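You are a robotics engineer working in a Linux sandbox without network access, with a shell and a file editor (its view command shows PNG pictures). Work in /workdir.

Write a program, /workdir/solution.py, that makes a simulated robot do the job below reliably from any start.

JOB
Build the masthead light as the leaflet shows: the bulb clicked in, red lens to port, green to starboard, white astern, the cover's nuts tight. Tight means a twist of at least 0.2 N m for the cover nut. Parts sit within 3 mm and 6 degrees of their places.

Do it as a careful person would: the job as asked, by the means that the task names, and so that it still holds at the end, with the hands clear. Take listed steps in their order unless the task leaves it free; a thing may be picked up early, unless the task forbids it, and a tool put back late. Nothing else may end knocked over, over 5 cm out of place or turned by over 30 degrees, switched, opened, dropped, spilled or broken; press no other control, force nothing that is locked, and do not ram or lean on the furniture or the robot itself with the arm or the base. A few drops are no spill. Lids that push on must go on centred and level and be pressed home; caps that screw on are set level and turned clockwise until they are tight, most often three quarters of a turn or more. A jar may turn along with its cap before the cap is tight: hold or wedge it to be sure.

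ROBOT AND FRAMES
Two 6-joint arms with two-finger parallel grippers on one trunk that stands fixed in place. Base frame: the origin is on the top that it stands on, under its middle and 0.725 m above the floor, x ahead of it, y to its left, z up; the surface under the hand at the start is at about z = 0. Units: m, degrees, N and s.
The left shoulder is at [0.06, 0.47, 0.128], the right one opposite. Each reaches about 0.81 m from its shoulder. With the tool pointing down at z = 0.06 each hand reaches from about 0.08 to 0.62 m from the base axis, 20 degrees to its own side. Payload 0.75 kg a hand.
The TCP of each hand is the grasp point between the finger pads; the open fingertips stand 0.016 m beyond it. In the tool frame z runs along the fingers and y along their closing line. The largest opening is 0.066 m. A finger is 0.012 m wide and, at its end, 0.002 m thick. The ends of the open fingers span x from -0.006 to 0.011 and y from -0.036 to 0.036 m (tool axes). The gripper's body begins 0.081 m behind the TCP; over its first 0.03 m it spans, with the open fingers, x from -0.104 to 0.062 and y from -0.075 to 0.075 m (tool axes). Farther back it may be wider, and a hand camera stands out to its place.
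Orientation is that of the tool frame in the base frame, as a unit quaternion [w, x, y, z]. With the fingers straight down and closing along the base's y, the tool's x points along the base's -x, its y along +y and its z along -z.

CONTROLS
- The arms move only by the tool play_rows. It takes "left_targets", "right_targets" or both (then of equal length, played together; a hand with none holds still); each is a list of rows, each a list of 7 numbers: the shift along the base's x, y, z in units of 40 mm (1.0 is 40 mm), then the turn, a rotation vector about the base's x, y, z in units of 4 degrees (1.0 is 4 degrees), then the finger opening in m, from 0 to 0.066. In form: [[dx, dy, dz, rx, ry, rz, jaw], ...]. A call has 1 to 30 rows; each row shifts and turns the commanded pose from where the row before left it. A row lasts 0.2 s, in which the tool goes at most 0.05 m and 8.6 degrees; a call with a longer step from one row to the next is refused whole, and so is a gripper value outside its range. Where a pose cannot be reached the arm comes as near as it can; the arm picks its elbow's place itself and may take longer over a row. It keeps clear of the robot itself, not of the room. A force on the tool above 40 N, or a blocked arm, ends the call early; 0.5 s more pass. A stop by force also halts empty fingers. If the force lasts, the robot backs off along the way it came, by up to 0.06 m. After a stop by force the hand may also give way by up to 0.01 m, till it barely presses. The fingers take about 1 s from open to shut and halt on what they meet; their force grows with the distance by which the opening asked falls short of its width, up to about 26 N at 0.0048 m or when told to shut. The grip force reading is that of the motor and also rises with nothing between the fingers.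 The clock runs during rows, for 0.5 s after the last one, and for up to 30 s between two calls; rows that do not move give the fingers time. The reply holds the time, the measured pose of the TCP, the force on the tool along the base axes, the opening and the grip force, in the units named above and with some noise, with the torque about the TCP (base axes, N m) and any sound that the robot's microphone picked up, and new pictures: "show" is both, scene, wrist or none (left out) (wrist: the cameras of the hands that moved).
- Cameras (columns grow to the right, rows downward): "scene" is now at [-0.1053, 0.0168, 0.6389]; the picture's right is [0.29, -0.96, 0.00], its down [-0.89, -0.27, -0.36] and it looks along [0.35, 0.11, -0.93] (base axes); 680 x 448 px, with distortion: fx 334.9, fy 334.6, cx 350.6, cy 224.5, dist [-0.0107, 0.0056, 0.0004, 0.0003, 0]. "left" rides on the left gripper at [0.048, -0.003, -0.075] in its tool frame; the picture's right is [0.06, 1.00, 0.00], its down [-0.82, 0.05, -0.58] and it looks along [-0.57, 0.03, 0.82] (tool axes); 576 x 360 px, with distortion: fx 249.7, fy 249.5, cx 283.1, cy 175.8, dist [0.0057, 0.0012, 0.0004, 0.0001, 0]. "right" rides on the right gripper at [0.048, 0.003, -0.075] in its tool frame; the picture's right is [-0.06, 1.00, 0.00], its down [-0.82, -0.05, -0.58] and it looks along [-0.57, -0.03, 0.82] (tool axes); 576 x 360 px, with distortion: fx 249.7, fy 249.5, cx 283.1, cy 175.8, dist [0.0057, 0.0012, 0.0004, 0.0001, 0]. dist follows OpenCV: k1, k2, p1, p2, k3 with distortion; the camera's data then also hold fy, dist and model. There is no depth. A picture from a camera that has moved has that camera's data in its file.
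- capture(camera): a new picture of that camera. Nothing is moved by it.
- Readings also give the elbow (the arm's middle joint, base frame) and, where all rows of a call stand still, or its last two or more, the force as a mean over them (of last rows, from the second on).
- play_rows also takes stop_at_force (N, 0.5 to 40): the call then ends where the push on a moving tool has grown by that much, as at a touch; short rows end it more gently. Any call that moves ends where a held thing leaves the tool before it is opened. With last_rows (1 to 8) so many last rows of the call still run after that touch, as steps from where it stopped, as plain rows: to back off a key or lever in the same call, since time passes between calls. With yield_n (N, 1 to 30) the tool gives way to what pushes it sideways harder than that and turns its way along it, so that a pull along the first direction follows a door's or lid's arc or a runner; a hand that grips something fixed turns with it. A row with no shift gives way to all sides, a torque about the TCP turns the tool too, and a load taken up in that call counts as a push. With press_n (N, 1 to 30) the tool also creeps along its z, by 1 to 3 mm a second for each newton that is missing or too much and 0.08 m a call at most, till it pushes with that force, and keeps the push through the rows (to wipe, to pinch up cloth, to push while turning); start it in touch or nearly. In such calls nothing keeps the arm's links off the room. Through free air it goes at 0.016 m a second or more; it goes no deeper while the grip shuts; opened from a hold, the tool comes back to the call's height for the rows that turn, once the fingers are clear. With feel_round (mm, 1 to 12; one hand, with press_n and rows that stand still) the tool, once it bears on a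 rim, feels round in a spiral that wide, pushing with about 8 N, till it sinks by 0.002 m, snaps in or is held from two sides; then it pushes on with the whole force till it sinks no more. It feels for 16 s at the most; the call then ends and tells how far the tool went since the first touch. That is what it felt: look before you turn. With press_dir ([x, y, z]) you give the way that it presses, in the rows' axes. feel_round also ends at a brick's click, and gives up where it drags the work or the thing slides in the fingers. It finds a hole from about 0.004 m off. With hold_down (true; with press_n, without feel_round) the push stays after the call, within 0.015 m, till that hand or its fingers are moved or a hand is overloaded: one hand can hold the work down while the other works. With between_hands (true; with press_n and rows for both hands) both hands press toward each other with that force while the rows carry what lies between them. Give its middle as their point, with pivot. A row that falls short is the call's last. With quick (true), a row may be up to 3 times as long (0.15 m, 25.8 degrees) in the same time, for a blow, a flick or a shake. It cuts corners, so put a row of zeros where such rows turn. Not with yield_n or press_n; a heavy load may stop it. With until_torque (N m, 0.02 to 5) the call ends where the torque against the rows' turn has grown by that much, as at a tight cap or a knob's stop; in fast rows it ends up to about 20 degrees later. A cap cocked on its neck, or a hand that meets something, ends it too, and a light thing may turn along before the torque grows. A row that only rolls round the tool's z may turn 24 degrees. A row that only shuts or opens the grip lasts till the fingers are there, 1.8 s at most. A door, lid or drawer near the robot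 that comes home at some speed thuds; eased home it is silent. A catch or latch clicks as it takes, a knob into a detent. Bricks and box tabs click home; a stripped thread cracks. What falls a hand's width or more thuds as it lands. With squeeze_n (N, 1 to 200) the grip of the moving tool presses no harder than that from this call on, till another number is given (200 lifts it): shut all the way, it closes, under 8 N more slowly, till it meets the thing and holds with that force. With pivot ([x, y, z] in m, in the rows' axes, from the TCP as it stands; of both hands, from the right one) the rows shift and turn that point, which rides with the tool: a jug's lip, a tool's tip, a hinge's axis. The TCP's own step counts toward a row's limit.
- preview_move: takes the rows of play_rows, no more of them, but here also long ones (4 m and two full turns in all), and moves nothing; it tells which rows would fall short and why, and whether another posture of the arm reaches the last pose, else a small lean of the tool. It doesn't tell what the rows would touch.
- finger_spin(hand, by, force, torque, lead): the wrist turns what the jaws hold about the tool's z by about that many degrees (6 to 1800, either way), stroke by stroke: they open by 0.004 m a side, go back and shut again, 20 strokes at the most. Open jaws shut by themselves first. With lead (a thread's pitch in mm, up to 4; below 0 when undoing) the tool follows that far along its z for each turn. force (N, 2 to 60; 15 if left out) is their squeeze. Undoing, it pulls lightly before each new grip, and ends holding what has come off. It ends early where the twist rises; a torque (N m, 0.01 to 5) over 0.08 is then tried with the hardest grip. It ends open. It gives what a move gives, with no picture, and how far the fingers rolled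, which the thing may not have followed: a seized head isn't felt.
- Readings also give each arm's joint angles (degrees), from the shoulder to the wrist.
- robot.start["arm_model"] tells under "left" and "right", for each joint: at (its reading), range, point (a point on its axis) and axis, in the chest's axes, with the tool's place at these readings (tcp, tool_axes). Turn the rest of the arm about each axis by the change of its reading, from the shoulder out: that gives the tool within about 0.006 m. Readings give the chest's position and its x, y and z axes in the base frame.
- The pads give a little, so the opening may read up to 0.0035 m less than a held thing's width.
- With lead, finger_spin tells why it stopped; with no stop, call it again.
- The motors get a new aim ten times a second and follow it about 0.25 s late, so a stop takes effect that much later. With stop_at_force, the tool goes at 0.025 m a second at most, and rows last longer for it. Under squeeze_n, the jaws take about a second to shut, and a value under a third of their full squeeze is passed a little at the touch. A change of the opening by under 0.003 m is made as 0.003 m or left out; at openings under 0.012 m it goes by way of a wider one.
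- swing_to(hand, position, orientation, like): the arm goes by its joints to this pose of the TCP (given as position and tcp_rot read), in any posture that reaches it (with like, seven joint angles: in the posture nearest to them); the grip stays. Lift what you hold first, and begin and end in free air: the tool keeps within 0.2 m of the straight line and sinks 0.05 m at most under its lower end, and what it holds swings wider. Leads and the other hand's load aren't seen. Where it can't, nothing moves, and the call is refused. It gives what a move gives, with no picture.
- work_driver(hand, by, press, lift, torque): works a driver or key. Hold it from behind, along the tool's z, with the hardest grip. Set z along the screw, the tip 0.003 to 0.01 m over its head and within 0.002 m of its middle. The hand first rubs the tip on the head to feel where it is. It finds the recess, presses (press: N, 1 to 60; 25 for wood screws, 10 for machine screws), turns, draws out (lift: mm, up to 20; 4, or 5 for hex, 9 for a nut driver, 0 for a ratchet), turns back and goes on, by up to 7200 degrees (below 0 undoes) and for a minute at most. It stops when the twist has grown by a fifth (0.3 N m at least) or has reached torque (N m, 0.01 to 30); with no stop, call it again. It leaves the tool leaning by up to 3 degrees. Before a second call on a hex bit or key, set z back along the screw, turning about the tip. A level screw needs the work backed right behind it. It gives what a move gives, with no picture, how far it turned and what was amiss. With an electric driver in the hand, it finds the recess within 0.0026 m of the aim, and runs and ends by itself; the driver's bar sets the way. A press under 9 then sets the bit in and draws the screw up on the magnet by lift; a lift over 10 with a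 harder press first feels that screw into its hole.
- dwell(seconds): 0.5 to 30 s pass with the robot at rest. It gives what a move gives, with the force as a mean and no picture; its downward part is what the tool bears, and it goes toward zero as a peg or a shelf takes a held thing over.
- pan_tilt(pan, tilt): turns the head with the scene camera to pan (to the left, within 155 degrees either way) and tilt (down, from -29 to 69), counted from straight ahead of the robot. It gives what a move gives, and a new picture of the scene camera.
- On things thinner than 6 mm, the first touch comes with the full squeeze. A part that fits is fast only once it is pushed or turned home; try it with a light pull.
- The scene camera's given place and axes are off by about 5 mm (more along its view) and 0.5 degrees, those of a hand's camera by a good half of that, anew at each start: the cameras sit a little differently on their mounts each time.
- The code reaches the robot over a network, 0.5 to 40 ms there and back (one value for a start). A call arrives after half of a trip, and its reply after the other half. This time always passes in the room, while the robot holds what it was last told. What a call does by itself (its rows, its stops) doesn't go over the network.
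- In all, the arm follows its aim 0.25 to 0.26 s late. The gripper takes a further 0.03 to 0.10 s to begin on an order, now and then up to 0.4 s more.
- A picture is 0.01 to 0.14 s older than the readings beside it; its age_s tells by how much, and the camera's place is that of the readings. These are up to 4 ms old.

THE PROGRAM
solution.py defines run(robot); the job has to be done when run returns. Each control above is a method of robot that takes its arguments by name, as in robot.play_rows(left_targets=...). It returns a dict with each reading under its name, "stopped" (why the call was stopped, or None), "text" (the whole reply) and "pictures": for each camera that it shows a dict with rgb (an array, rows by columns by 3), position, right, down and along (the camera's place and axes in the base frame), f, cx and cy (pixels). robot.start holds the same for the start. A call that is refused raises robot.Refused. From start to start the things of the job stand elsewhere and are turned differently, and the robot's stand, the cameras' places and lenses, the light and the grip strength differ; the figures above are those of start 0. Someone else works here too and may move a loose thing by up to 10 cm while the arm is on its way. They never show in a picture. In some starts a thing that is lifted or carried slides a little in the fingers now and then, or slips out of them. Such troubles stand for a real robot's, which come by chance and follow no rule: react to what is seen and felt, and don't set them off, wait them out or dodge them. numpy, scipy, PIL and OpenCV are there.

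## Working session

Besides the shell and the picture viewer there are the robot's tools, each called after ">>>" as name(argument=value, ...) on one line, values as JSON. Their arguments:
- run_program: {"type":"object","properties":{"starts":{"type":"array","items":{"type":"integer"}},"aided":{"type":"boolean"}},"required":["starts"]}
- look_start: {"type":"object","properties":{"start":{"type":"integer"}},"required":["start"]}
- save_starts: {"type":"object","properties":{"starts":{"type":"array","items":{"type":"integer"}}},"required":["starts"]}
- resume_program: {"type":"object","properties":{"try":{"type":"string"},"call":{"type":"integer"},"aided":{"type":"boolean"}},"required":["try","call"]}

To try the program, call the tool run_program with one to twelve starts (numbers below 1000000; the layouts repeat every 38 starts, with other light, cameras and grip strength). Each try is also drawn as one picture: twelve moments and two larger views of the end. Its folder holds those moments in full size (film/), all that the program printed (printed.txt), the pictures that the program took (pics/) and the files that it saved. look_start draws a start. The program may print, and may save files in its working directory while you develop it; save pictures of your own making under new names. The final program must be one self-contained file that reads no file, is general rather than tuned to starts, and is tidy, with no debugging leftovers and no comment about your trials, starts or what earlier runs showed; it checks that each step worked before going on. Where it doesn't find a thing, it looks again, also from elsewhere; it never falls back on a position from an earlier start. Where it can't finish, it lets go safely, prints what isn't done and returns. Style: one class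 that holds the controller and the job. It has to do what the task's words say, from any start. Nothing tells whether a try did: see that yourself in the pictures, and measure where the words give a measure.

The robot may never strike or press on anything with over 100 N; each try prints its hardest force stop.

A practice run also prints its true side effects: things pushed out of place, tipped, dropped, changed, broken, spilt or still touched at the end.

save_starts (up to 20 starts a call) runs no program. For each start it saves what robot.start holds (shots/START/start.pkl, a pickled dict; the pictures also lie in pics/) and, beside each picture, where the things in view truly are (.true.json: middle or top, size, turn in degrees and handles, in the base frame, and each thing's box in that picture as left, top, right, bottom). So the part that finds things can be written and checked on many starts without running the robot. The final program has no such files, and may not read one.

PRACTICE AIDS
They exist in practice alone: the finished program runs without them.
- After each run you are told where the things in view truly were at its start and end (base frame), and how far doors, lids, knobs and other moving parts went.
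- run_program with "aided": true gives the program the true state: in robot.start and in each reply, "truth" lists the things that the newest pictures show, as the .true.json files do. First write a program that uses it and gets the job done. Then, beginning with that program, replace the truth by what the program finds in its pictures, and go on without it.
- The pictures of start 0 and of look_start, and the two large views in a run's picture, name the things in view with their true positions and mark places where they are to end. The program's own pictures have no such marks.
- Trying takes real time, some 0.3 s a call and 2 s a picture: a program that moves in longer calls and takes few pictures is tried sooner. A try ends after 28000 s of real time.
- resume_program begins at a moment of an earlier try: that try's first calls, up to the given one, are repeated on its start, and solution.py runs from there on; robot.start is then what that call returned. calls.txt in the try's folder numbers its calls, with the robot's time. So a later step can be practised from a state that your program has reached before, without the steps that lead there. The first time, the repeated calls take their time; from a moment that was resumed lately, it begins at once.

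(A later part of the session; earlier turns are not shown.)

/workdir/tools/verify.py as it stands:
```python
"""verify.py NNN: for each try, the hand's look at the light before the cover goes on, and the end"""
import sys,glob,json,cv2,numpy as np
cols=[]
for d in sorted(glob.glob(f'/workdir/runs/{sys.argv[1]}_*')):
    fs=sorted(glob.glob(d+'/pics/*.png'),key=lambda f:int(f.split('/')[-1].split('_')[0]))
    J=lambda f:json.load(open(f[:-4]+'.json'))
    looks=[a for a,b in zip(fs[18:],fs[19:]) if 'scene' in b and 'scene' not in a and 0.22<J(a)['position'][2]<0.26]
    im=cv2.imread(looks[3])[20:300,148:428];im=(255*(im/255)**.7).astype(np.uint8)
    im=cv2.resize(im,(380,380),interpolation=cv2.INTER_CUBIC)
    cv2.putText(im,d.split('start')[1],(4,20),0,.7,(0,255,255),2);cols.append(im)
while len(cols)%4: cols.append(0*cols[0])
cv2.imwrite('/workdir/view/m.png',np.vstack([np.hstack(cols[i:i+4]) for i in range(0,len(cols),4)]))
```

>>> run_program(starts=[209,210,211,212,213,214,215,216])

```text
start 209: the program ran to its end; ended at 1542 s after 1068 calls; force stops 0; side effects: none; picture: runs/055_start209/film.png
truly, at the start (base frame, m): red lens middle [0.179, 0.392, 0.025], turned -177.0 degrees; green lens middle [0.335, 0.246, 0.025], turned 39.0 degrees; white lens middle [0.203, 0.207, 0.025], turned 77.0 degrees; light cover middle [0.129, 0.101, 0.01], turned 104.0 degrees; led bulb middle [0.293, 0.323, 0.022], turned 6.0 degrees; cover nut middle [0.382, 0.134, 0.012], turned -35.0 degrees; cover nut middle [0.164, -0.068, 0.012], turned -143.0 degrees; cover nut middle [0.084, -0.089, 0.012], turned -20.0 degrees; liner cup middle [0.198, -0.42, 0.033], turned -90.0 degrees; catch pot middle [0.278, -0.58, 0.043], turned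 -90.0 degrees; bulb block middle [0.328, 0.42, 0.007], turned -90.0 degrees; leaflet middle [0.545, -0.62, 0.133], turned -90.0 degrees; pot lid middle [0.363, -0.78, 0.017], turned -90.0 degrees; rim seal middle [0.198, -0.78, 0.007], turned -90.0 degrees
truly, at the end (base frame, m): white lens middle [0.246, 0.098, 0.075], turned -180.0 degrees; light cover middle [0.278, 0.1, 0.11], turned -90.0 degrees; cover nut middle [0.262, 0.139, 0.118], turned 120.0 degrees; cover nut middle [0.262, 0.061, 0.118], turned -38.0 degrees; cover nut middle [0.321, 0.1, 0.118], turned 73.0 degrees; liner cup middle [0.198, -0.42, 0.033], turned -90.0 degrees; bulb block middle [0.328, 0.42, 0.007], turned -90.0 degrees; catch pot middle [0.278, -0.58, 0.043], turned -90.0 degrees; leaflet middle [0.545, -0.62, 0.133], turned -90.0 degrees; pot lid middle [0.363, -0.78, 0.017], turned -90.0 degrees; rim seal middle [0.198, -0.78, 0.007], turned -90.0 degrees; leaflet middle [0.542, 0.154, 0.133], turned -90.0 degrees
Trying to fit the nut: stopped in row 4 (left hand): the held thing left the tool; the commanded pose is now the measured one.
The masthead light is built.

start 210: the program ran to its end; ended at 1264 s after 910 calls; force stops 0; side effects: none; picture: runs/055_start210/film.png
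truly, at the start (base frame, m): red lens middle [0.095, 0.158, 0.025], turned -133.0 degrees; green lens middle [0.334, 0.287, 0.025], turned -117.0 degrees; white lens middle [0.255, 0.338, 0.025], turned -177.0 degrees; light cover middle [0.359, -0.182, 0.01], turned -93.0 degrees; led bulb middle [0.4, 0.395, 0.022], turned 146.0 degrees; cover nut middle [0.194, 0.236, 0.012], turned -33.0 degrees; cover nut middle [0.075, -0.044, 0.012], turned -139.0 degrees; cover nut middle [0.299, -0.056, 0.012], turned -174.0 degrees; liner cup middle [0.198, -0.42, 0.033], turned -90.0 degrees; catch pot middle [0.278, -0.58, 0.043], turned -90.0 degrees; bulb block middle [0.328, 0.42, 0.007], turned -90.0 degrees; leaflet middle [0.545, -0.62, 0.133], turned -90.0 degrees; pot lid middle [0.363, -0.78, 0.017], turned -90.0 degrees
truly, at the end (base frame, m): white lens middle [0.246, 0.099, 0.075], turned -180.0 degrees; light cover middle [0.278, 0.099, 0.11], turned -90.0 degrees; cover nut middle [0.262, 0.061, 0.118], turned -95.0 degrees; cover nut middle [0.262, 0.139, 0.118], turned 78.0 degrees; cover nut middle [0.321, 0.1, 0.118], turned 92.0 degrees; liner cup middle [0.198, -0.42, 0.033], turned -90.0 degrees; bulb block middle [0.328, 0.42, 0.007], turned -90.0 degrees; catch pot middle [0.278, -0.58, 0.043], turned -90.0 degrees; leaflet middle [0.545, -0.62, 0.133], turned -90.0 degrees; pot lid middle [0.363, -0.78, 0.017], turned -90.0 degrees; rim seal middle [0.198, -0.78, 0.007], turned -90.0 degrees
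The masthead light is built.

start 211: the program ran to its end; ended at 1281 s after 923 calls; force stops 0; side effects: none; picture: runs/055_start211/film.png
truly, at the start (base frame, m): red lens middle [0.314, 0.211, 0.025], turned -141.0 degrees; green lens middle [0.271, 0.507, 0.025], turned -175.0 degrees; white lens middle [0.18, 0.258, 0.025], turned 174.0 degrees; light cover middle [0.295, -0.1, 0.01], turned 5.0 degrees; led bulb middle [0.248, 0.239, 0.022], turned -154.0 degrees; cover nut middle [0.128, 0.169, 0.012], turned 139.0 degrees; cover nut middle [0.131, 0.263, 0.012], turned 30.0 degrees; cover nut middle [0.121, 0.068, 0.012], turned -140.0 degrees; leaflet middle [0.545, -0.62, 0.133], turned -90.0 degrees; bulb block middle [0.328, 0.42, 0.007], turned -90.0 degrees; catch pot middle [0.278, -0.58, 0.043], turned -90.0 degrees; liner cup middle [0.198, -0.42, 0.033], turned -90.0 degrees; pot lid middle [0.363, -0.78, 0.017], turned -90.0 degrees; leaflet middle [0.505, 0.122, 0.133], turned -85.0 degrees
truly, at the end (base frame, m): white lens middle [0.247, 0.1, 0.075], turned 180.0 degrees; light cover middle [0.278, 0.1, 0.11], turned -90.0 degrees; cover nut middle [0.262, 0.061, 0.118], turned 49.0 degrees; cover nut middle [0.262, 0.139, 0.118], turned -57.0 degrees; cover nut middle [0.321, 0.1, 0.118], turned 144.0 degrees; liner cup middle [0.198, -0.42, 0.033], turned -90.0 degrees; bulb block middle [0.328, 0.42, 0.007], turned -90.0 degrees; catch pot middle [0.278, -0.58, 0.043], turned -90.0 degrees; leaflet middle [0.545, -0.62, 0.133], turned -90.0 degrees; pot lid middle [0.363, -0.78, 0.017], turned -90.0 degrees; rim seal middle [0.198, -0.78, 0.007], turned -90.0 degrees; leaflet middle [0.505,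 0.122, 0.133], turned -85.0 degrees
The masthead light is built.

start 212: the program ran to its end; ended at 1261 s after 885 calls; force stops 0; side effects: none; picture: runs/055_start212/film.png
truly, at the start (base frame, m): red lens middle [0.148, 0.184, 0.025], turned 97.0 degrees; green lens middle [0.237, 0.376, 0.025], turned -176.0 degrees; white lens middle [0.254, 0.253, 0.025], turned -60.0 degrees; light cover middle [0.241, -0.075, 0.01], turned -8.0 degrees; led bulb middle [0.27, 0.314, 0.022], turned 100.0 degrees; cover nut middle [0.106, -0.004, 0.012], turned -112.0 degrees; cover nut middle [0.127, 0.106, 0.012], turned 52.0 degrees; cover nut middle [0.194, 0.066, 0.012], turned 139.0 degrees; catch pot middle [0.328, -0.53, 0.043], turned -90.0 degrees; liner cup middle [0.248, -0.37, 0.033], turned -90.0 degrees; bulb block middle [0.378, 0.47, 0.007], turned -90.0 degrees; leaflet middle [0.595, -0.57, 0.133], turned -90.0 degrees; leaflet middle [0.561, 0.106, 0.133], turned -86.0 degrees; rim seal middle [0.248, -0.73, 0.007], turned -90.0 degrees; pot lid middle [0.413, -0.73, 0.017], turned -90.0 degrees
truly, at the end (base frame, m): white lens middle [0.296, 0.149, 0.075], turned -180.0 degrees; light cover middle [0.328, 0.149, 0.11], turned -90.0 degrees; cover nut middle [0.312, 0.189, 0.118], turned 118.0 degrees; cover nut middle [0.371, 0.15, 0.118], turned -19.0 degrees; cover nut middle [0.312, 0.111, 0.118], turned 1.0 degrees; catch pot middle [0.328, -0.53, 0.043], turned -90.0 degrees; liner cup middle [0.248, -0.37, 0.033], turned -90.0 degrees; bulb block middle [0.378, 0.47, 0.007], turned -90.0 degrees; leaflet middle [0.595, -0.57, 0.133], turned -90.0 degrees; rim seal middle [0.248, -0.73, 0.007], turned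 -90.0 degrees; pot lid middle [0.413, -0.73, 0.017], turned -90.0 degrees
The masthead light is built.

start 213: the program ran to its end; ended at 1582 s after 1121 calls; force stops 0; side effects: none; picture: runs/055_start213/film.png
truly, at the start (base frame, m): red lens middle [0.278, 0.206, 0.025], turned 115.0 degrees; green lens middle [0.166, 0.041, 0.025], turned -113.0 degrees; white lens middle [0.234, 0.149, 0.025], turned -100.0 degrees; light cover middle [0.375, -0.253, 0.01], turned -138.0 degrees; led bulb middle [0.471, 0.313, 0.022], turned 8.0 degrees; cover nut middle [0.459, -0.021, 0.012], turned 139.0 degrees; cover nut middle [0.231, -0.151, 0.012], turned 38.0 degrees; cover nut middle [0.363, -0.076, 0.012], turned 91.0 degrees; bulb block middle [0.378, 0.37, 0.007], turned -90.0 degrees; liner cup middle [0.248, -0.47, 0.033], turned -90.0 degrees; catch pot middle [0.328, -0.63, 0.043], turned -90.0 degrees; leaflet middle [0.595, -0.67, 0.133], turned -90.0 degrees
truly, at the end (base frame, m): white lens middle [0.296, 0.049, 0.075], turned 180.0 degrees; light cover middle [0.328, 0.051, 0.11], turned -90.0 degrees; cover nut middle [0.312, 0.089, 0.118], turned -178.0 degrees; cover nut middle [0.312, 0.011, 0.118], turned -38.0 degrees; cover nut middle [0.37, 0.05, 0.118], turned 13.0 degrees; liner cup middle [0.248, -0.47, 0.033], turned -90.0 degrees; bulb block middle [0.378, 0.37, 0.007], turned -90.0 degrees; catch pot middle [0.328, -0.63, 0.043], turned -90.0 degrees; leaflet middle [0.595, -0.67, 0.133], turned -90.0 degrees
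Trying to fit the nut: stopped in row 6 (left hand): the held thing left the tool; the commanded pose is now the measured one.
The masthead light is built.

start 214: the program ran to its end; ended at 1338 s after 980 calls; force stops 0; side effects: none; picture: runs/055_start214/film.png
truly, at the start (base frame, m): red lens middle [0.156, 0.005, 0.025], turned 4.0 degrees; green lens middle [0.213, 0.367, 0.025], turned -86.0 degrees; white lens middle [0.075, 0.113, 0.025], turned -104.0 degrees; light cover middle [0.339, -0.099, 0.01], turned 57.0 degrees; led bulb middle [0.264, 0.304, 0.022], turned -85.0 degrees; cover nut middle [0.218, -0.057, 0.012], turned 0.0 degrees; cover nut middle [0.207, -0.01, 0.012], turned 80.0 degrees; cover nut middle [0.11, -0.218, 0.012], turned 108.0 degrees; bulb block middle [0.328, 0.42, 0.007], turned -90.0 degrees; leaflet middle [0.545, -0.62, 0.133], turned -90.0 degrees; leaflet middle [0.528, 0.218, 0.133], turned -85.0 degrees; catch pot middle [0.278, -0.58, 0.043], turned -90.0 degrees; liner cup middle [0.198, -0.42, 0.033], turned -90.0 degrees; pot lid middle [0.363, -0.78, 0.017], turned -90.0 degrees; rim seal middle [0.198, -0.78, 0.007], turned -90.0 degrees
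truly, at the end (base frame, m): white lens middle [0.247, 0.1, 0.075], turned -179.0 degrees; light cover middle [0.278, 0.1, 0.11], turned -90.0 degrees; cover nut middle [0.262, 0.061, 0.118], turned 103.0 degrees; cover nut middle [0.32, 0.1, 0.118], turned -148.0 degrees; cover nut middle [0.262, 0.139, 0.118], turned -146.0 degrees; liner cup middle [0.198, -0.42, 0.033], turned -90.0 degrees; bulb block middle [0.328, 0.42, 0.007], turned -90.0 degrees; catch pot middle [0.278, -0.58, 0.043], turned -90.0 degrees; leaflet middle [0.545, -0.62, 0.133], turned -90.0 degrees; leaflet middle [0.528, 0.218, 0.133], turned -85.0 degrees; pot lid middle [0.363, -0.78, 0.017], turned -90.0 degrees; rim seal middle [0.198, -0.78, 0.007], turned -90.0 degrees
Trying to fit the cover: the cover is not where it was seen.
The masthead light is built.

start 215: the program ran to its end; ended at 1297 s after 921 calls; force stops 0; side effects: none; picture: runs/055_start215/film.png
truly, at the start (base frame, m): red lens middle [0.218, 0.448, 0.025], turned -162.0 degrees; green lens middle [0.382, 0.514, 0.025], turned -111.0 degrees; white lens middle [0.304, 0.314, 0.025], turned 36.0 degrees; light cover middle [0.33, -0.176, 0.01], turned 173.0 degrees; led bulb middle [0.128, 0.183, 0.022], turned -113.0 degrees; cover nut middle [0.161, 0.067, 0.012], turned 46.0 degrees; cover nut middle [0.25, -0.044, 0.012], turned -142.0 degrees; cover nut middle [0.096, 0.075, 0.012], turned -164.0 degrees; liner cup middle [0.248, -0.42, 0.033], turned -90.0 degrees; catch pot middle [0.328, -0.58, 0.043], turned -90.0 degrees; bulb block middle [0.378, 0.42, 0.007], turned -90.0 degrees; leaflet middle [0.528, 0.172, 0.133], turned -88.0 degrees; leaflet middle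 [0.595, -0.62, 0.133], turned -90.0 degrees; rim seal middle [0.248, -0.78, 0.007], turned -90.0 degrees
truly, at the end (base frame, m): white lens middle [0.297, 0.1, 0.075], turned -180.0 degrees; light cover middle [0.328, 0.1, 0.11], turned -89.0 degrees; cover nut middle [0.312, 0.061, 0.118], turned 173.0 degrees; cover nut middle [0.312, 0.139, 0.118], turned 149.0 degrees; cover nut middle [0.37, 0.1, 0.118], turned 33.0 degrees; liner cup middle [0.248, -0.42, 0.033], turned -90.0 degrees; catch pot middle [0.328, -0.58, 0.043], turned -90.0 degrees; bulb block middle [0.378, 0.42, 0.007], turned -90.0 degrees; leaflet middle [0.595, -0.62, 0.133], turned -90.0 degrees; leaflet middle [0.528, 0.172, 0.133], turned -88.0 degrees; rim seal middle [0.248, -0.78, 0.007], turned -90.0 degrees; pot lid middle [0.413, -0.78, 0.017], turned -90.0 degrees
The masthead light is built.

start 216: the program ran to its end; ended at 1205 s after 865 calls; force stops 0; side effects: none; picture: runs/055_start216/film.png
truly, at the start (base frame, m): red lens middle [0.437, 0.309, 0.025], turned 135.0 degrees; green lens middle [0.283, 0.377, 0.025], turned 93.0 degrees; white lens middle [0.213, 0.191, 0.025], turned -147.0 degrees; light cover middle [0.345, -0.199, 0.01], turned 2.0 degrees; led bulb middle [0.337, 0.223, 0.022], turned -139.0 degrees; cover nut middle [0.402, -0.068, 0.012], turned -147.0 degrees; cover nut middle [0.264, -0.059, 0.012], turned 97.0 degrees; cover nut middle [0.174, -0.004, 0.012], turned -46.0 degrees; liner cup middle [0.248, -0.42, 0.033], turned -90.0 degrees; catch pot middle [0.328, -0.58, 0.043], turned -90.0 degrees; bulb block middle [0.378, 0.42, 0.007], turned -90.0 degrees; leaflet middle [0.595, -0.62, 0.133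], turned -90.0 degrees; rim seal middle [0.248, -0.78, 0.007], turned -90.0 degrees
truly, at the end (base frame, m): white lens middle [0.296, 0.101, 0.075], turned 180.0 degrees; light cover middle [0.328, 0.101, 0.11], turned -90.0 degrees; cover nut middle [0.312, 0.139, 0.118], turned 160.0 degrees; cover nut middle [0.312, 0.061, 0.118], turned -4.0 degrees; cover nut middle [0.37, 0.1, 0.118], turned -118.0 degrees; liner cup middle [0.248, -0.42, 0.033], turned -90.0 degrees; catch pot middle [0.328, -0.58, 0.043], turned -90.0 degrees; bulb block middle [0.378, 0.42, 0.007], turned -90.0 degrees; leaflet middle [0.595, -0.62, 0.133], turned -90.0 degrees; rim seal middle [0.248, -0.78, 0.007], turned -90.0 degrees; pot lid middle [0.413, -0.78, 0.017], turned -90.0 degrees
The masthead light is built.
```

```bash
cd /workdir; python tools/verify.py 055
```

```text
(no output)
```

View /workdir/view/m.png

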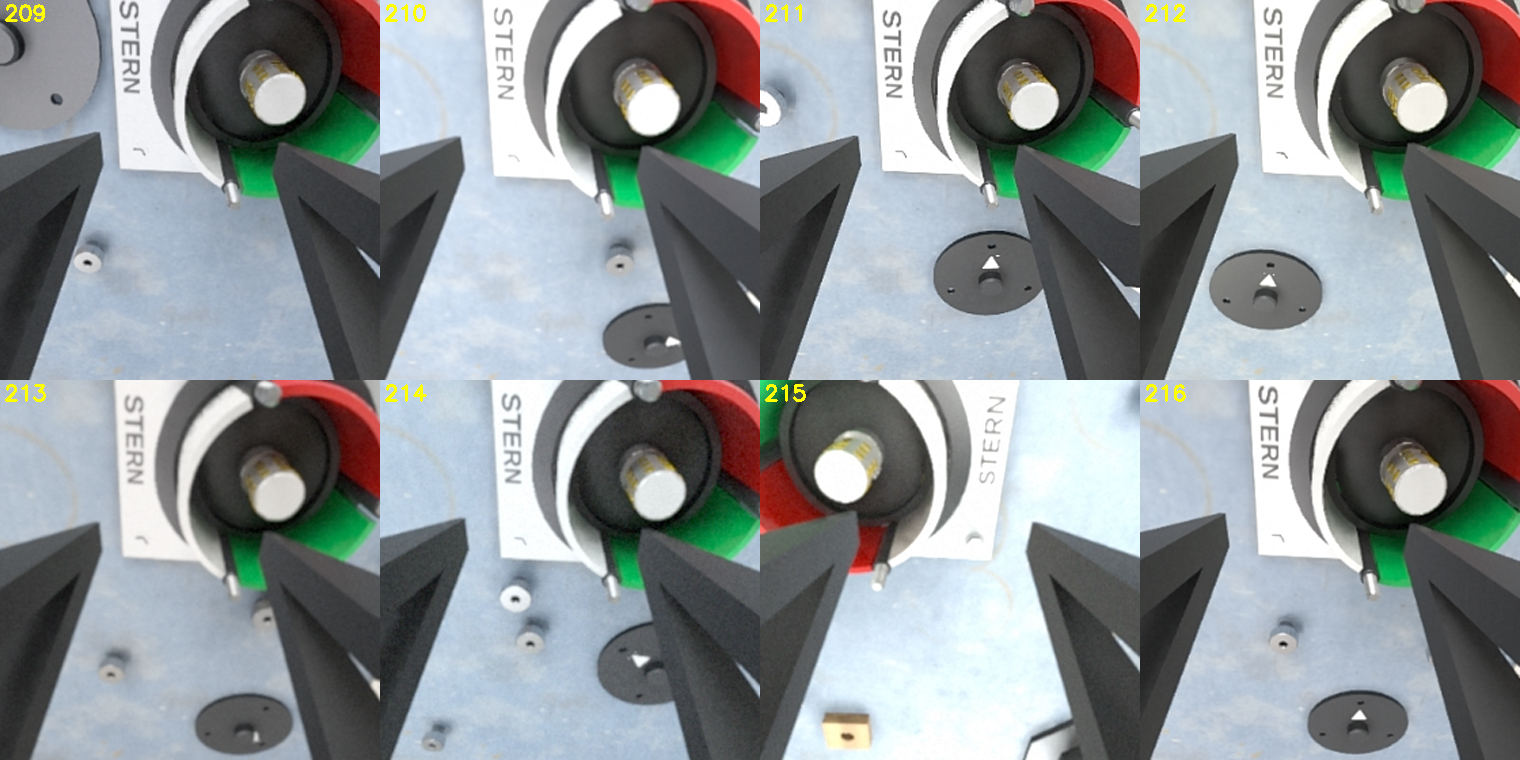

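>>> run_program(starts=[217,218,219,220,221,222,223,224])

```text
start 217: the program ran to its end; ended at 1358 s after 954 calls; force stops 0; side effects: none; picture: runs/056_start217/film.png
truly, at the start (base frame, m): red lens middle [0.356, 0.285, 0.025], turned -157.0 degrees; green lens middle [0.42, 0.331, 0.025], turned 160.0 degrees; white lens middle [0.361, 0.221, 0.025], turned 89.0 degrees; light cover middle [0.383, -0.217, 0.01], turned 109.0 degrees; led bulb middle [0.47, 0.297, 0.022], turned -5.0 degrees; cover nut middle [0.443, -0.035, 0.012], turned 128.0 degrees; cover nut middle [0.117, -0.15, 0.012], turned 126.0 degrees; cover nut middle [0.373, -0.035, 0.012], turned 33.0 degrees; bulb block middle [0.428, 0.42, 0.007], turned -90.0 degrees; liner cup middle [0.298, -0.42, 0.033], turned -90.0 degrees; catch pot middle [0.378, -0.58, 0.043], turned -90.0 degrees; leaflet middle [0.645, -0.62, 0.133], turned -90.0 degrees; rim seal middle [0.298, -0.78, 0.007], turned -90.0 degrees
truly, at the end (base frame, m): white lens middle [0.346, 0.1, 0.075], turned -179.0 degrees; light cover middle [0.379, 0.099, 0.11], turned -90.0 degrees; cover nut middle [0.362, 0.139, 0.118], turned 56.0 degrees; cover nut middle [0.421, 0.1, 0.118], turned 56.0 degrees; cover nut middle [0.362, 0.061, 0.118], turned -64.0 degrees; liner cup middle [0.298, -0.42, 0.033], turned -90.0 degrees; catch pot middle [0.378, -0.58, 0.043], turned -90.0 degrees; bulb block middle [0.428, 0.42, 0.007], turned -90.0 degrees; rim seal middle [0.298, -0.78, 0.007], turned -90.0 degrees; leaflet middle [0.645, -0.62, 0.133], turned -90.0 degrees; pot lid middle [0.463, -0.78, 0.017], turned -90.0 degrees
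The masthead light is built.

start 218: the program ran to its end; ended at 1405 s after 991 calls; force stops 0; side effects: none; picture: runs/056_start218/film.png
truly, at the start (base frame, m): red lens middle [0.233, 0.345, 0.025], turned 49.0 degrees; green lens middle [0.435, 0.251, 0.025], turned 0.0 degrees; white lens middle [0.235, 0.243, 0.025], turned -152.0 degrees; light cover middle [0.288, -0.131, 0.01], turned 170.0 degrees; led bulb middle [0.439, 0.081, 0.022], turned -137.0 degrees; cover nut middle [0.389, -0.119, 0.012], turned -68.0 degrees; cover nut middle [0.196, 0.083, 0.012], turned -102.0 degrees; cover nut middle [0.236, -0.028, 0.012], turned -160.0 degrees; liner cup middle [0.248, -0.47, 0.033], turned -90.0 degrees; catch pot middle [0.328, -0.63, 0.043], turned -90.0 degrees; bulb block middle [0.378, 0.37, 0.007], turned -90.0 degrees; leaflet middle [0.595, -0.67, 0.133], turned -90.0 degrees
truly, at the end (base frame, m): white lens middle [0.296, 0.049, 0.075], turned -179.0 degrees; light cover middle [0.329, 0.049, 0.11], turned -90.0 degrees; cover nut middle [0.312, 0.089, 0.118], turned -118.0 degrees; cover nut middle [0.371, 0.05, 0.118], turned 159.0 degrees; cover nut middle [0.312, 0.011, 0.118], turned -175.0 degrees; liner cup middle [0.248, -0.47, 0.033], turned -90.0 degrees; bulb block middle [0.378, 0.37, 0.007], turned -90.0 degrees; catch pot middle [0.328, -0.63, 0.043], turned -90.0 degrees; leaflet middle [0.595, -0.67, 0.133], turned -90.0 degrees
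The masthead light is built.

start 219: the program ran to its end; ended at 1339 s after 964 calls; force stops 0; side effects: none; picture: runs/056_start219/film.png
truly, at the start (base frame, m): red lens middle [0.1, 0.248, 0.025], turned -2.0 degrees; green lens middle [0.375, 0.201, 0.025], turned -126.0 degrees; white lens middle [0.237, 0.297, 0.025], turned 101.0 degrees; light cover middle [0.145, 0.084, 0.01], turned -145.0 degrees; led bulb middle [0.473, 0.441, 0.022], turned 52.0 degrees; cover nut middle [0.291, -0.219, 0.012], turned 18.0 degrees; cover nut middle [0.185, -0.202, 0.012], turned -164.0 degrees; cover nut middle [0.34, -0.169, 0.012], turned -135.0 degrees; liner cup middle [0.248, -0.47, 0.033], turned -90.0 degrees; bulb block middle [0.378, 0.37, 0.007], turned -90.0 degrees; catch pot middle [0.328, -0.63, 0.043], turned -90.0 degrees; leaflet middle [0.595, -0.67, 0.133], turned -90.0 degrees
truly, at the end (base frame, m): white lens middle [0.296, 0.048, 0.075], turned -180.0 degrees; light cover middle [0.328, 0.051, 0.11], turned -90.0 degrees; cover nut middle [0.312, 0.011, 0.118], turned -31.0 degrees; cover nut middle [0.37, 0.05, 0.118], turned 122.0 degrees; cover nut middle [0.312, 0.089, 0.118], turned -179.0 degrees; liner cup middle [0.248, -0.47, 0.033], turned -90.0 degrees; bulb block middle [0.378, 0.37, 0.007], turned -90.0 degrees; catch pot middle [0.328, -0.63, 0.043], turned -90.0 degrees; leaflet middle [0.595, -0.67, 0.133], turned -90.0 degrees
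The masthead light is built.

start 220: the program ran to its end; ended at 1390 s after 970 calls; force stops 0; side effects: none; picture: runs/056_start220/film.png
truly, at the start (base frame, m): red lens middle [0.238, 0.258, 0.025], turned -75.0 degrees; green lens middle [0.401, 0.203, 0.025], turned 32.0 degrees; white lens middle [0.438, -0.094, 0.025], turned -14.0 degrees; light cover middle [0.376, -0.244, 0.01], turned 83.0 degrees; led bulb middle [0.328, 0.166, 0.022], turned 36.0 degrees; cover nut middle [0.236, -0.105, 0.012], turned -44.0 degrees; cover nut middle [0.172, 0.121, 0.012], turned -171.0 degrees; cover nut middle [0.18, -0.031, 0.012], turned 166.0 degrees; liner cup middle [0.248, -0.47, 0.033], turned -90.0 degrees; catch pot middle [0.328, -0.63, 0.043], turned -90.0 degrees; bulb block middle [0.378, 0.37, 0.007], turned -90.0 degrees; leaflet middle [0.589, 0.131, 0.133], turned -91.0 degrees; leaflet middle [0.595, -0.67, 0.133], turned -90.0 degrees
truly, at the end (base frame, m): white lens middle [0.296, 0.049, 0.075], turned -180.0 degrees; light cover middle [0.328, 0.049, 0.11], turned -90.0 degrees; cover nut middle [0.312, 0.089, 0.118], turned -152.0 degrees; cover nut middle [0.312, 0.011, 0.118], turned 104.0 degrees; cover nut middle [0.37, 0.05, 0.118], turned 91.0 degrees; liner cup middle [0.248, -0.47, 0.033], turned -90.0 degrees; bulb block middle [0.378, 0.37, 0.007], turned -90.0 degrees; catch pot middle [0.328, -0.63, 0.043], turned -90.0 degrees; leaflet middle [0.595, -0.67, 0.133], turned -90.0 degrees
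The masthead light is built.

start 221: the program ran to its end; ended at 1594 s after 1122 calls; force stops 0; side effects: none; picture: runs/056_start221/film.png
truly, at the start (base frame, m): red lens middle [0.252, 0.431, 0.025], turned -39.0 degrees; green lens middle [0.385, 0.45, 0.025], turned -5.0 degrees; white lens middle [0.332, 0.283, 0.025], turned -79.0 degrees; light cover middle [0.317, -0.155, 0.01], turned 79.0 degrees; led bulb middle [0.147, 0.045, 0.022], turned 145.0 degrees; cover nut middle [0.294, 0.219, 0.012], turned 38.0 degrees; cover nut middle [0.363, 0.219, 0.012], turned -121.0 degrees; cover nut middle [0.215, -0.179, 0.012], turned 31.0 degrees; liner cup middle [0.248, -0.47, 0.033], turned -90.0 degrees; catch pot middle [0.328, -0.63, 0.043], turned -90.0 degrees; bulb block middle [0.378, 0.37, 0.007], turned -90.0 degrees; leaflet middle [0.595, -0.67, 0.133], turned -90.0 degrees
truly, at the end (base frame, m): white lens middle [0.297, 0.05, 0.075], turned -180.0 degrees; light cover middle [0.328, 0.05, 0.11], turned -91.0 degrees; cover nut middle [0.371, 0.05, 0.118], turned 127.0 degrees; cover nut middle [0.312, 0.089, 0.118], turned 125.0 degrees; cover nut middle [0.312, 0.011, 0.118], turned -38.0 degrees; liner cup middle [0.248, -0.47, 0.033], turned -90.0 degrees; bulb block middle [0.378, 0.37, 0.007], turned -90.0 degrees; catch pot middle [0.328, -0.63, 0.043], turned -90.0 degrees; leaflet middle [0.595, -0.67, 0.133], turned -90.0 degrees
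Trying to fit the cover: stopped in row 5 (right hand): the held thing left the tool; the commanded pose is now the measured one.
The masthead light is built.

start 222: the program ran to its end; ended at 1763 s after 1246 calls; force stops 0; side effects: none; picture: runs/056_start222/film.png
truly, at the start (base frame, m): red lens middle [0.202, 0.274, 0.025], turned -145.0 degrees; green lens middle [0.524, 0.476, 0.025], turned 158.0 degrees; white lens middle [0.091, 0.101, 0.025], turned -62.0 degrees; light cover middle [0.381, -0.104, 0.01], turned -96.0 degrees; led bulb middle [0.455, 0.506, 0.022], turned -102.0 degrees; cover nut middle [0.224, -0.087, 0.012], turned -85.0 degrees; cover nut middle [0.266, -0.045, 0.012], turned 2.0 degrees; cover nut middle [0.261, -0.175, 0.012], turned -103.0 degrees; bulb block middle [0.378, 0.42, 0.007], turned -90.0 degrees; liner cup middle [0.248, -0.42, 0.033], turned -90.0 degrees; catch pot middle [0.328, -0.58, 0.043], turned -90.0 degrees; leaflet middle [0.595, -0.62, 0.133], turned -90.0 degrees; leaflet middle [0.596, 0.146, 0.133], turned -90.0 degrees; rim seal middle [0.248, -0.78, 0.007], turned -90.0 degrees
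truly, at the end (base frame, m): white lens middle [0.297, 0.099, 0.075], turned 179.0 degrees; light cover middle [0.328, 0.099, 0.11], turned -89.0 degrees; cover nut middle [0.312, 0.061, 0.118], turned -159.0 degrees; cover nut middle [0.371, 0.1, 0.118], turned 173.0 degrees; cover nut middle [0.312, 0.139, 0.118], turned -142.0 degrees; liner cup middle [0.248, -0.42, 0.033], turned -90.0 degrees; catch pot middle [0.328, -0.58, 0.043], turned -90.0 degrees; bulb block middle [0.378, 0.42, 0.007], turned -90.0 degrees; leaflet middle [0.595, -0.62, 0.133], turned -90.0 degrees; rim seal middle [0.248, -0.78, 0.007], turned -90.0 degrees; pot lid middle [0.413, -0.78, 0.017], turned -90.0 degrees
Trying to fit the cover: the cover is not where it was seen.
The masthead light is built.

start 223: the program ran to its end; ended at 1281 s after 914 calls; force stops 0; side effects: none; picture: runs/056_start223/film.png
truly, at the start (base frame, m): red lens middle [0.208, 0.095, 0.025], turned -84.0 degrees; green lens middle [0.252, 0.431, 0.025], turned 145.0 degrees; white lens middle [0.408, 0.189, 0.025], turned 30.0 degrees; light cover middle [0.39, -0.276, 0.01], turned 141.0 degrees; led bulb middle [0.449, 0.321, 0.022], turned -9.0 degrees; cover nut middle [0.131, 0.03, 0.012], turned 3.0 degrees; cover nut middle [0.269, 0.196, 0.012], turned -142.0 degrees; cover nut middle [0.434, -0.041, 0.012], turned 89.0 degrees; bulb block middle [0.378, 0.37, 0.007], turned -90.0 degrees; liner cup middle [0.248, -0.47, 0.033], turned -90.0 degrees; catch pot middle [0.328, -0.63, 0.043], turned -90.0 degrees; leaflet middle [0.586, 0.076, 0.133], turned -93.0 degrees; leaflet middle [0.595, -0.67, 0.133], turned -90.0 degrees
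truly, at the end (base frame, m): white lens middle [0.296, 0.051, 0.075], turned 180.0 degrees; light cover middle [0.327, 0.05, 0.11], turned -90.0 degrees; cover nut middle [0.37, 0.05, 0.118], turned -78.0 degrees; cover nut middle [0.312, 0.011, 0.118], turned 73.0 degrees; cover nut middle [0.312, 0.089, 0.118], turned 127.0 degrees; liner cup middle [0.248, -0.47, 0.033], turned -90.0 degrees; bulb block middle [0.378, 0.37, 0.007], turned -90.0 degrees; catch pot middle [0.328, -0.63, 0.043], turned -90.0 degrees; leaflet middle [0.595, -0.67, 0.133], turned -90.0 degrees
The masthead light is built.

start 224: the program ran to its end; ended at 1334 s after 969 calls; force stops 0; side effects: none; picture: runs/056_start224/film.png
truly, at the start (base frame, m): red lens middle [0.228, 0.258, 0.025], turned -153.0 degrees; green lens middle [0.416, 0.276, 0.025], turned 85.0 degrees; white lens middle [0.182, -0.013, 0.025], turned -110.0 degrees; light cover middle [0.135, 0.118, 0.01], turned 6.0 degrees; led bulb middle [0.452, 0.075, 0.022], turned -35.0 degrees; cover nut middle [0.324, -0.173, 0.012], turned 125.0 degrees; cover nut middle [0.432, -0.033, 0.012], turned 115.0 degrees; cover nut middle [0.414, -0.137, 0.012], turned 151.0 degrees; bulb block middle [0.378, 0.37, 0.007], turned -90.0 degrees; leaflet middle [0.593, 0.102, 0.133], turned -90.0 degrees
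truly, at the end (base frame, m): white lens middle [0.296, 0.049, 0.075], turned 180.0 degrees; light cover middle [0.328, 0.049, 0.11], turned -89.0 degrees; cover nut middle [0.371, 0.05, 0.118], turned -76.0 degrees; cover nut middle [0.312, 0.089, 0.118], turned 142.0 degrees; cover nut middle [0.312, 0.011, 0.118], turned 103.0 degrees; liner cup middle [0.248, -0.47, 0.033], turned -90.0 degrees; bulb block middle [0.378, 0.37, 0.007], turned -90.0 degrees; catch pot middle [0.328, -0.63, 0.043], turned -90.0 degrees; leaflet middle [0.595, -0.67, 0.133], turned -90.0 degrees
The masthead light is built.
```

```bash
cd /workdir; python tools/verify.py 056; cmp solution.py final_055.py && echo same; grep -c "DBG\|say(\|truth\|open(" solution.py; grep -n "^class \|^def run\|^import\|^from" solution.py; grep -n -i "#.*\(trial\|start [0-9]\|earlier run\|layout\)" solution.py; sed -n 1,14p solution.py
```

```text
same
0
9:from collections import Counter
10:from contextlib import suppress
11:from itertools import combinations, product
12:from types import SimpleNamespace as Record
14:import cv2
15:import numpy as np
16:from numpy.linalg import inv, norm
17:from scipy import ndimage
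18:from scipy.spatial import ConvexHull
19:from scipy.spatial.transform import Rotation
840:class MastheadLight:
1467:def run(robot):
"""Builds the masthead light: bulb, red, green and white lens, cover, three nuts.

The scene camera finds the parts. Each arm calibrates itself on the table's
texture and measures a part with its hand camera before and after gripping it.
The arm nearer to the light builds; parts that it cannot take upright are first
moved to a free spot. Lengths are in metres and angles in radians; poses are
4 x 4 matrices.
"""
from collections import Counter
from contextlib import suppress
from itertools import combinations, product
from types import SimpleNamespace as Record

import cv2
```

View /workdir/view/m.png

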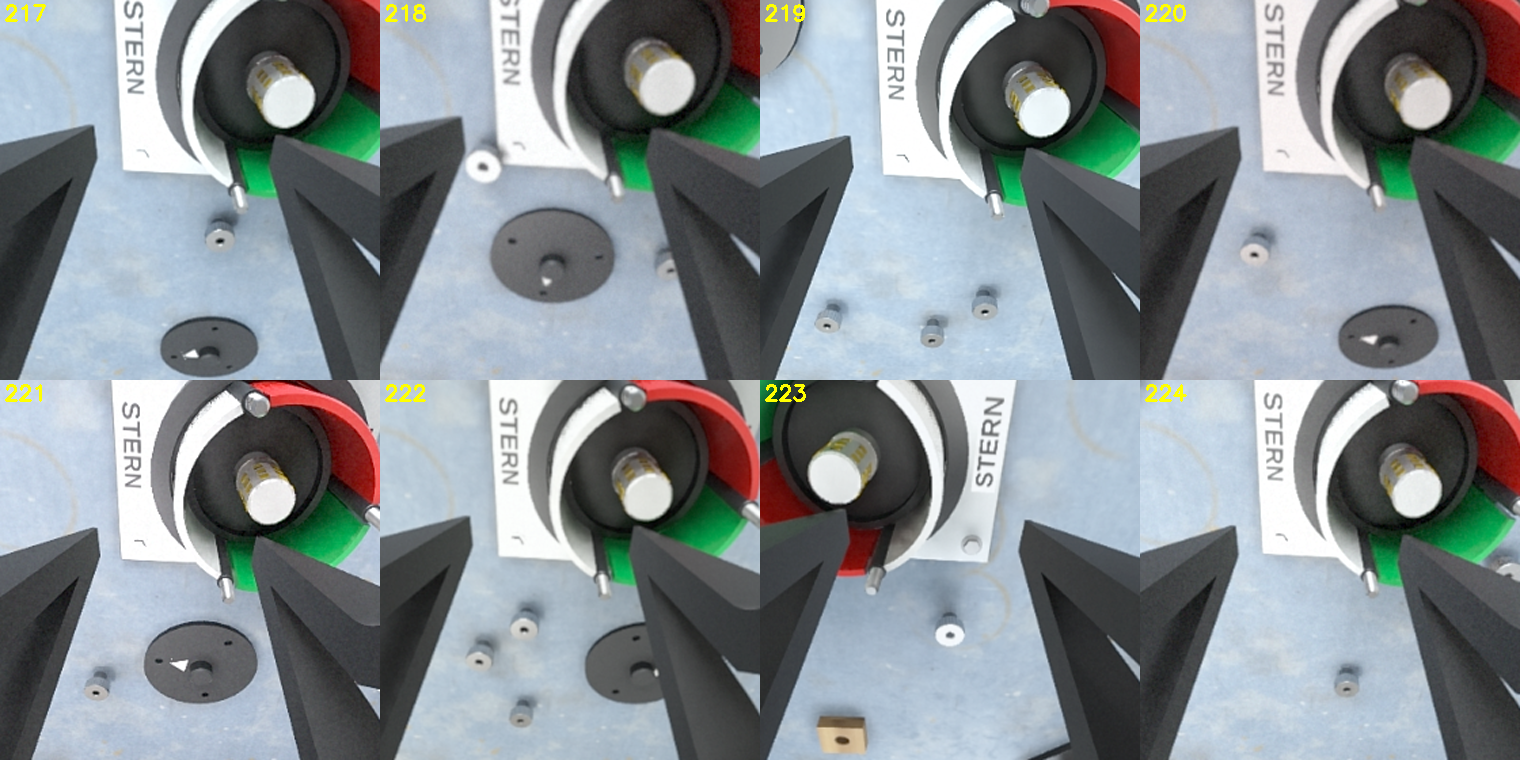

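View /workdir/runs/056_start222/film.png

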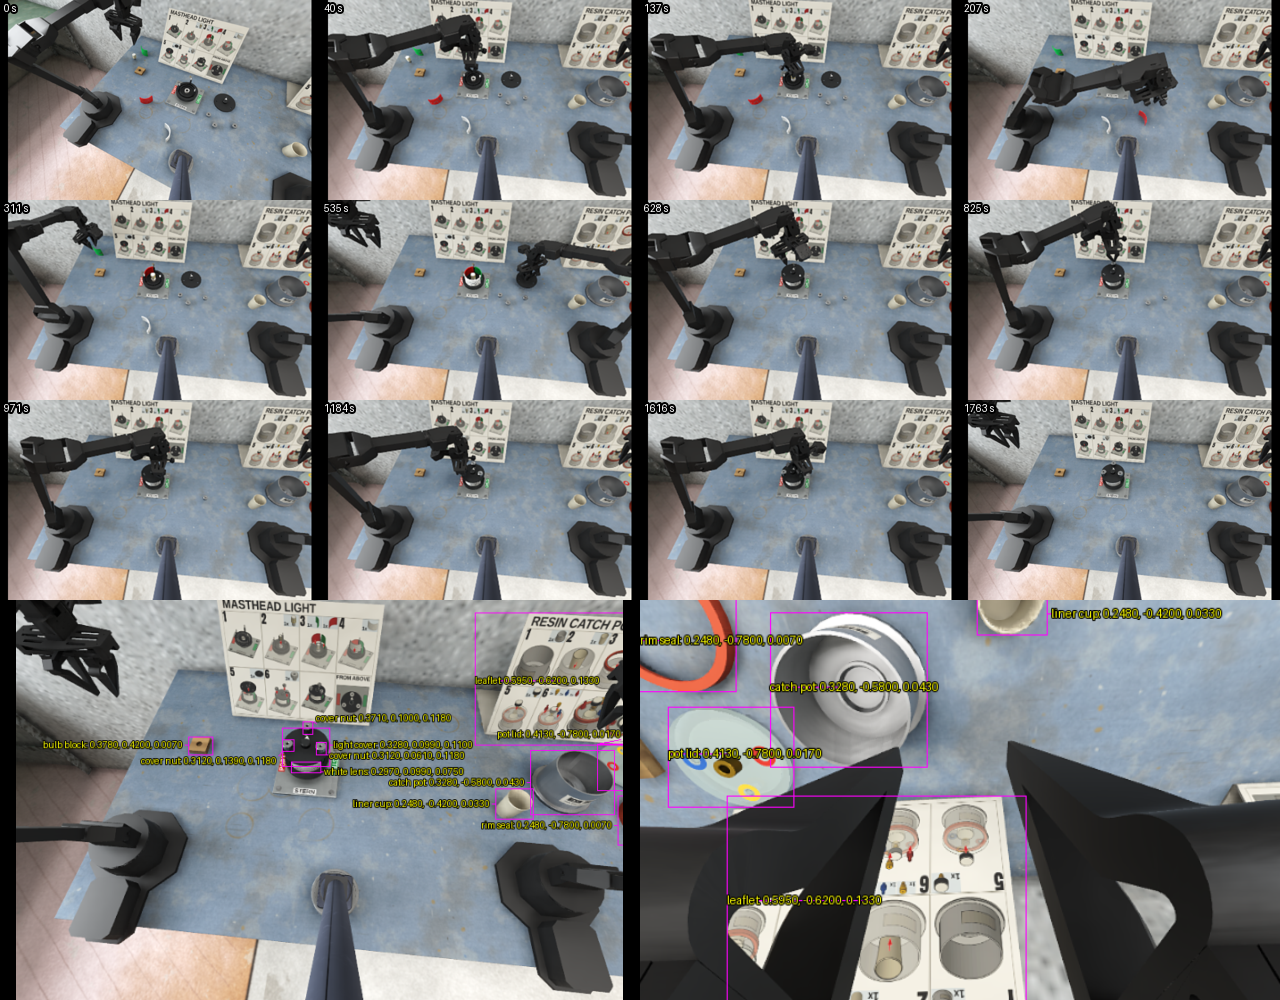

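```bash
cd /workdir; ls runs/056_start222; tail -5 runs/056_start222/calls.txt; for d in runs/055_* runs/056_*; do python - $d <<'E'
import sys
L=[l.split() for l in open(sys.argv[1]+'/calls.txt') if l[0].isdigit()]
i=max(k for k,l in enumerate(L) if l[3]=='capture')
sw=sum(l[3]=='swing_to' for l in L[i:])
print(sys.argv[1][-3:], 'tightening %.0f s'%(float(L[-1][1])-float(L[i][1])), 'swing_to', sw, 'twists per nut visit ~%.1f'%((sw-13)/6))
E
done
```

```text
calls.txt
film
film.png
pics
printed.txt
solution.py
1242 1757.0 s play_rows
1243 1758.3 s play_rows
1244 1759.4 s play_rows
1245 1762.2 s play_rows
1246 1762.9 s swing_to
209 tightening 247 s swing_to 27 twists per nut visit ~2.3
210 tightening 206 s swing_to 26 twists per nut visit ~2.2
211 tightening 231 s swing_to 27 twists per nut visit ~2.3
212 tightening 319 s swing_to 32 twists per nut visit ~3.2
213 tightening 224 s swing_to 26 twists per nut visit ~2.2
214 tightening 243 s swing_to 28 twists per nut visit ~2.5
215 tightening 227 s swing_to 27 twists per nut visit ~2.3
216 tightening 195 s swing_to 25 twists per nut visit ~2.0
217 tightening 227 s swing_to 25 twists per nut visit ~2.0
218 tightening 199 s swing_to 25 twists per nut visit ~2.0
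219 tightening 222 s swing_to 26 twists per nut visit ~2.2
220 tightening 216 s swing_to 26 twists per nut visit ~2.2
221 tightening 482 s swing_to 44 twists per nut visit ~5.2
222 tightening 544 s swing_to 46 twists per nut visit ~5.5
223 tightening 230 s swing_to 26 twists per nut visit ~2.2
224 tightening 229 s swing_to 26 twists per nut visit ~2.2
```

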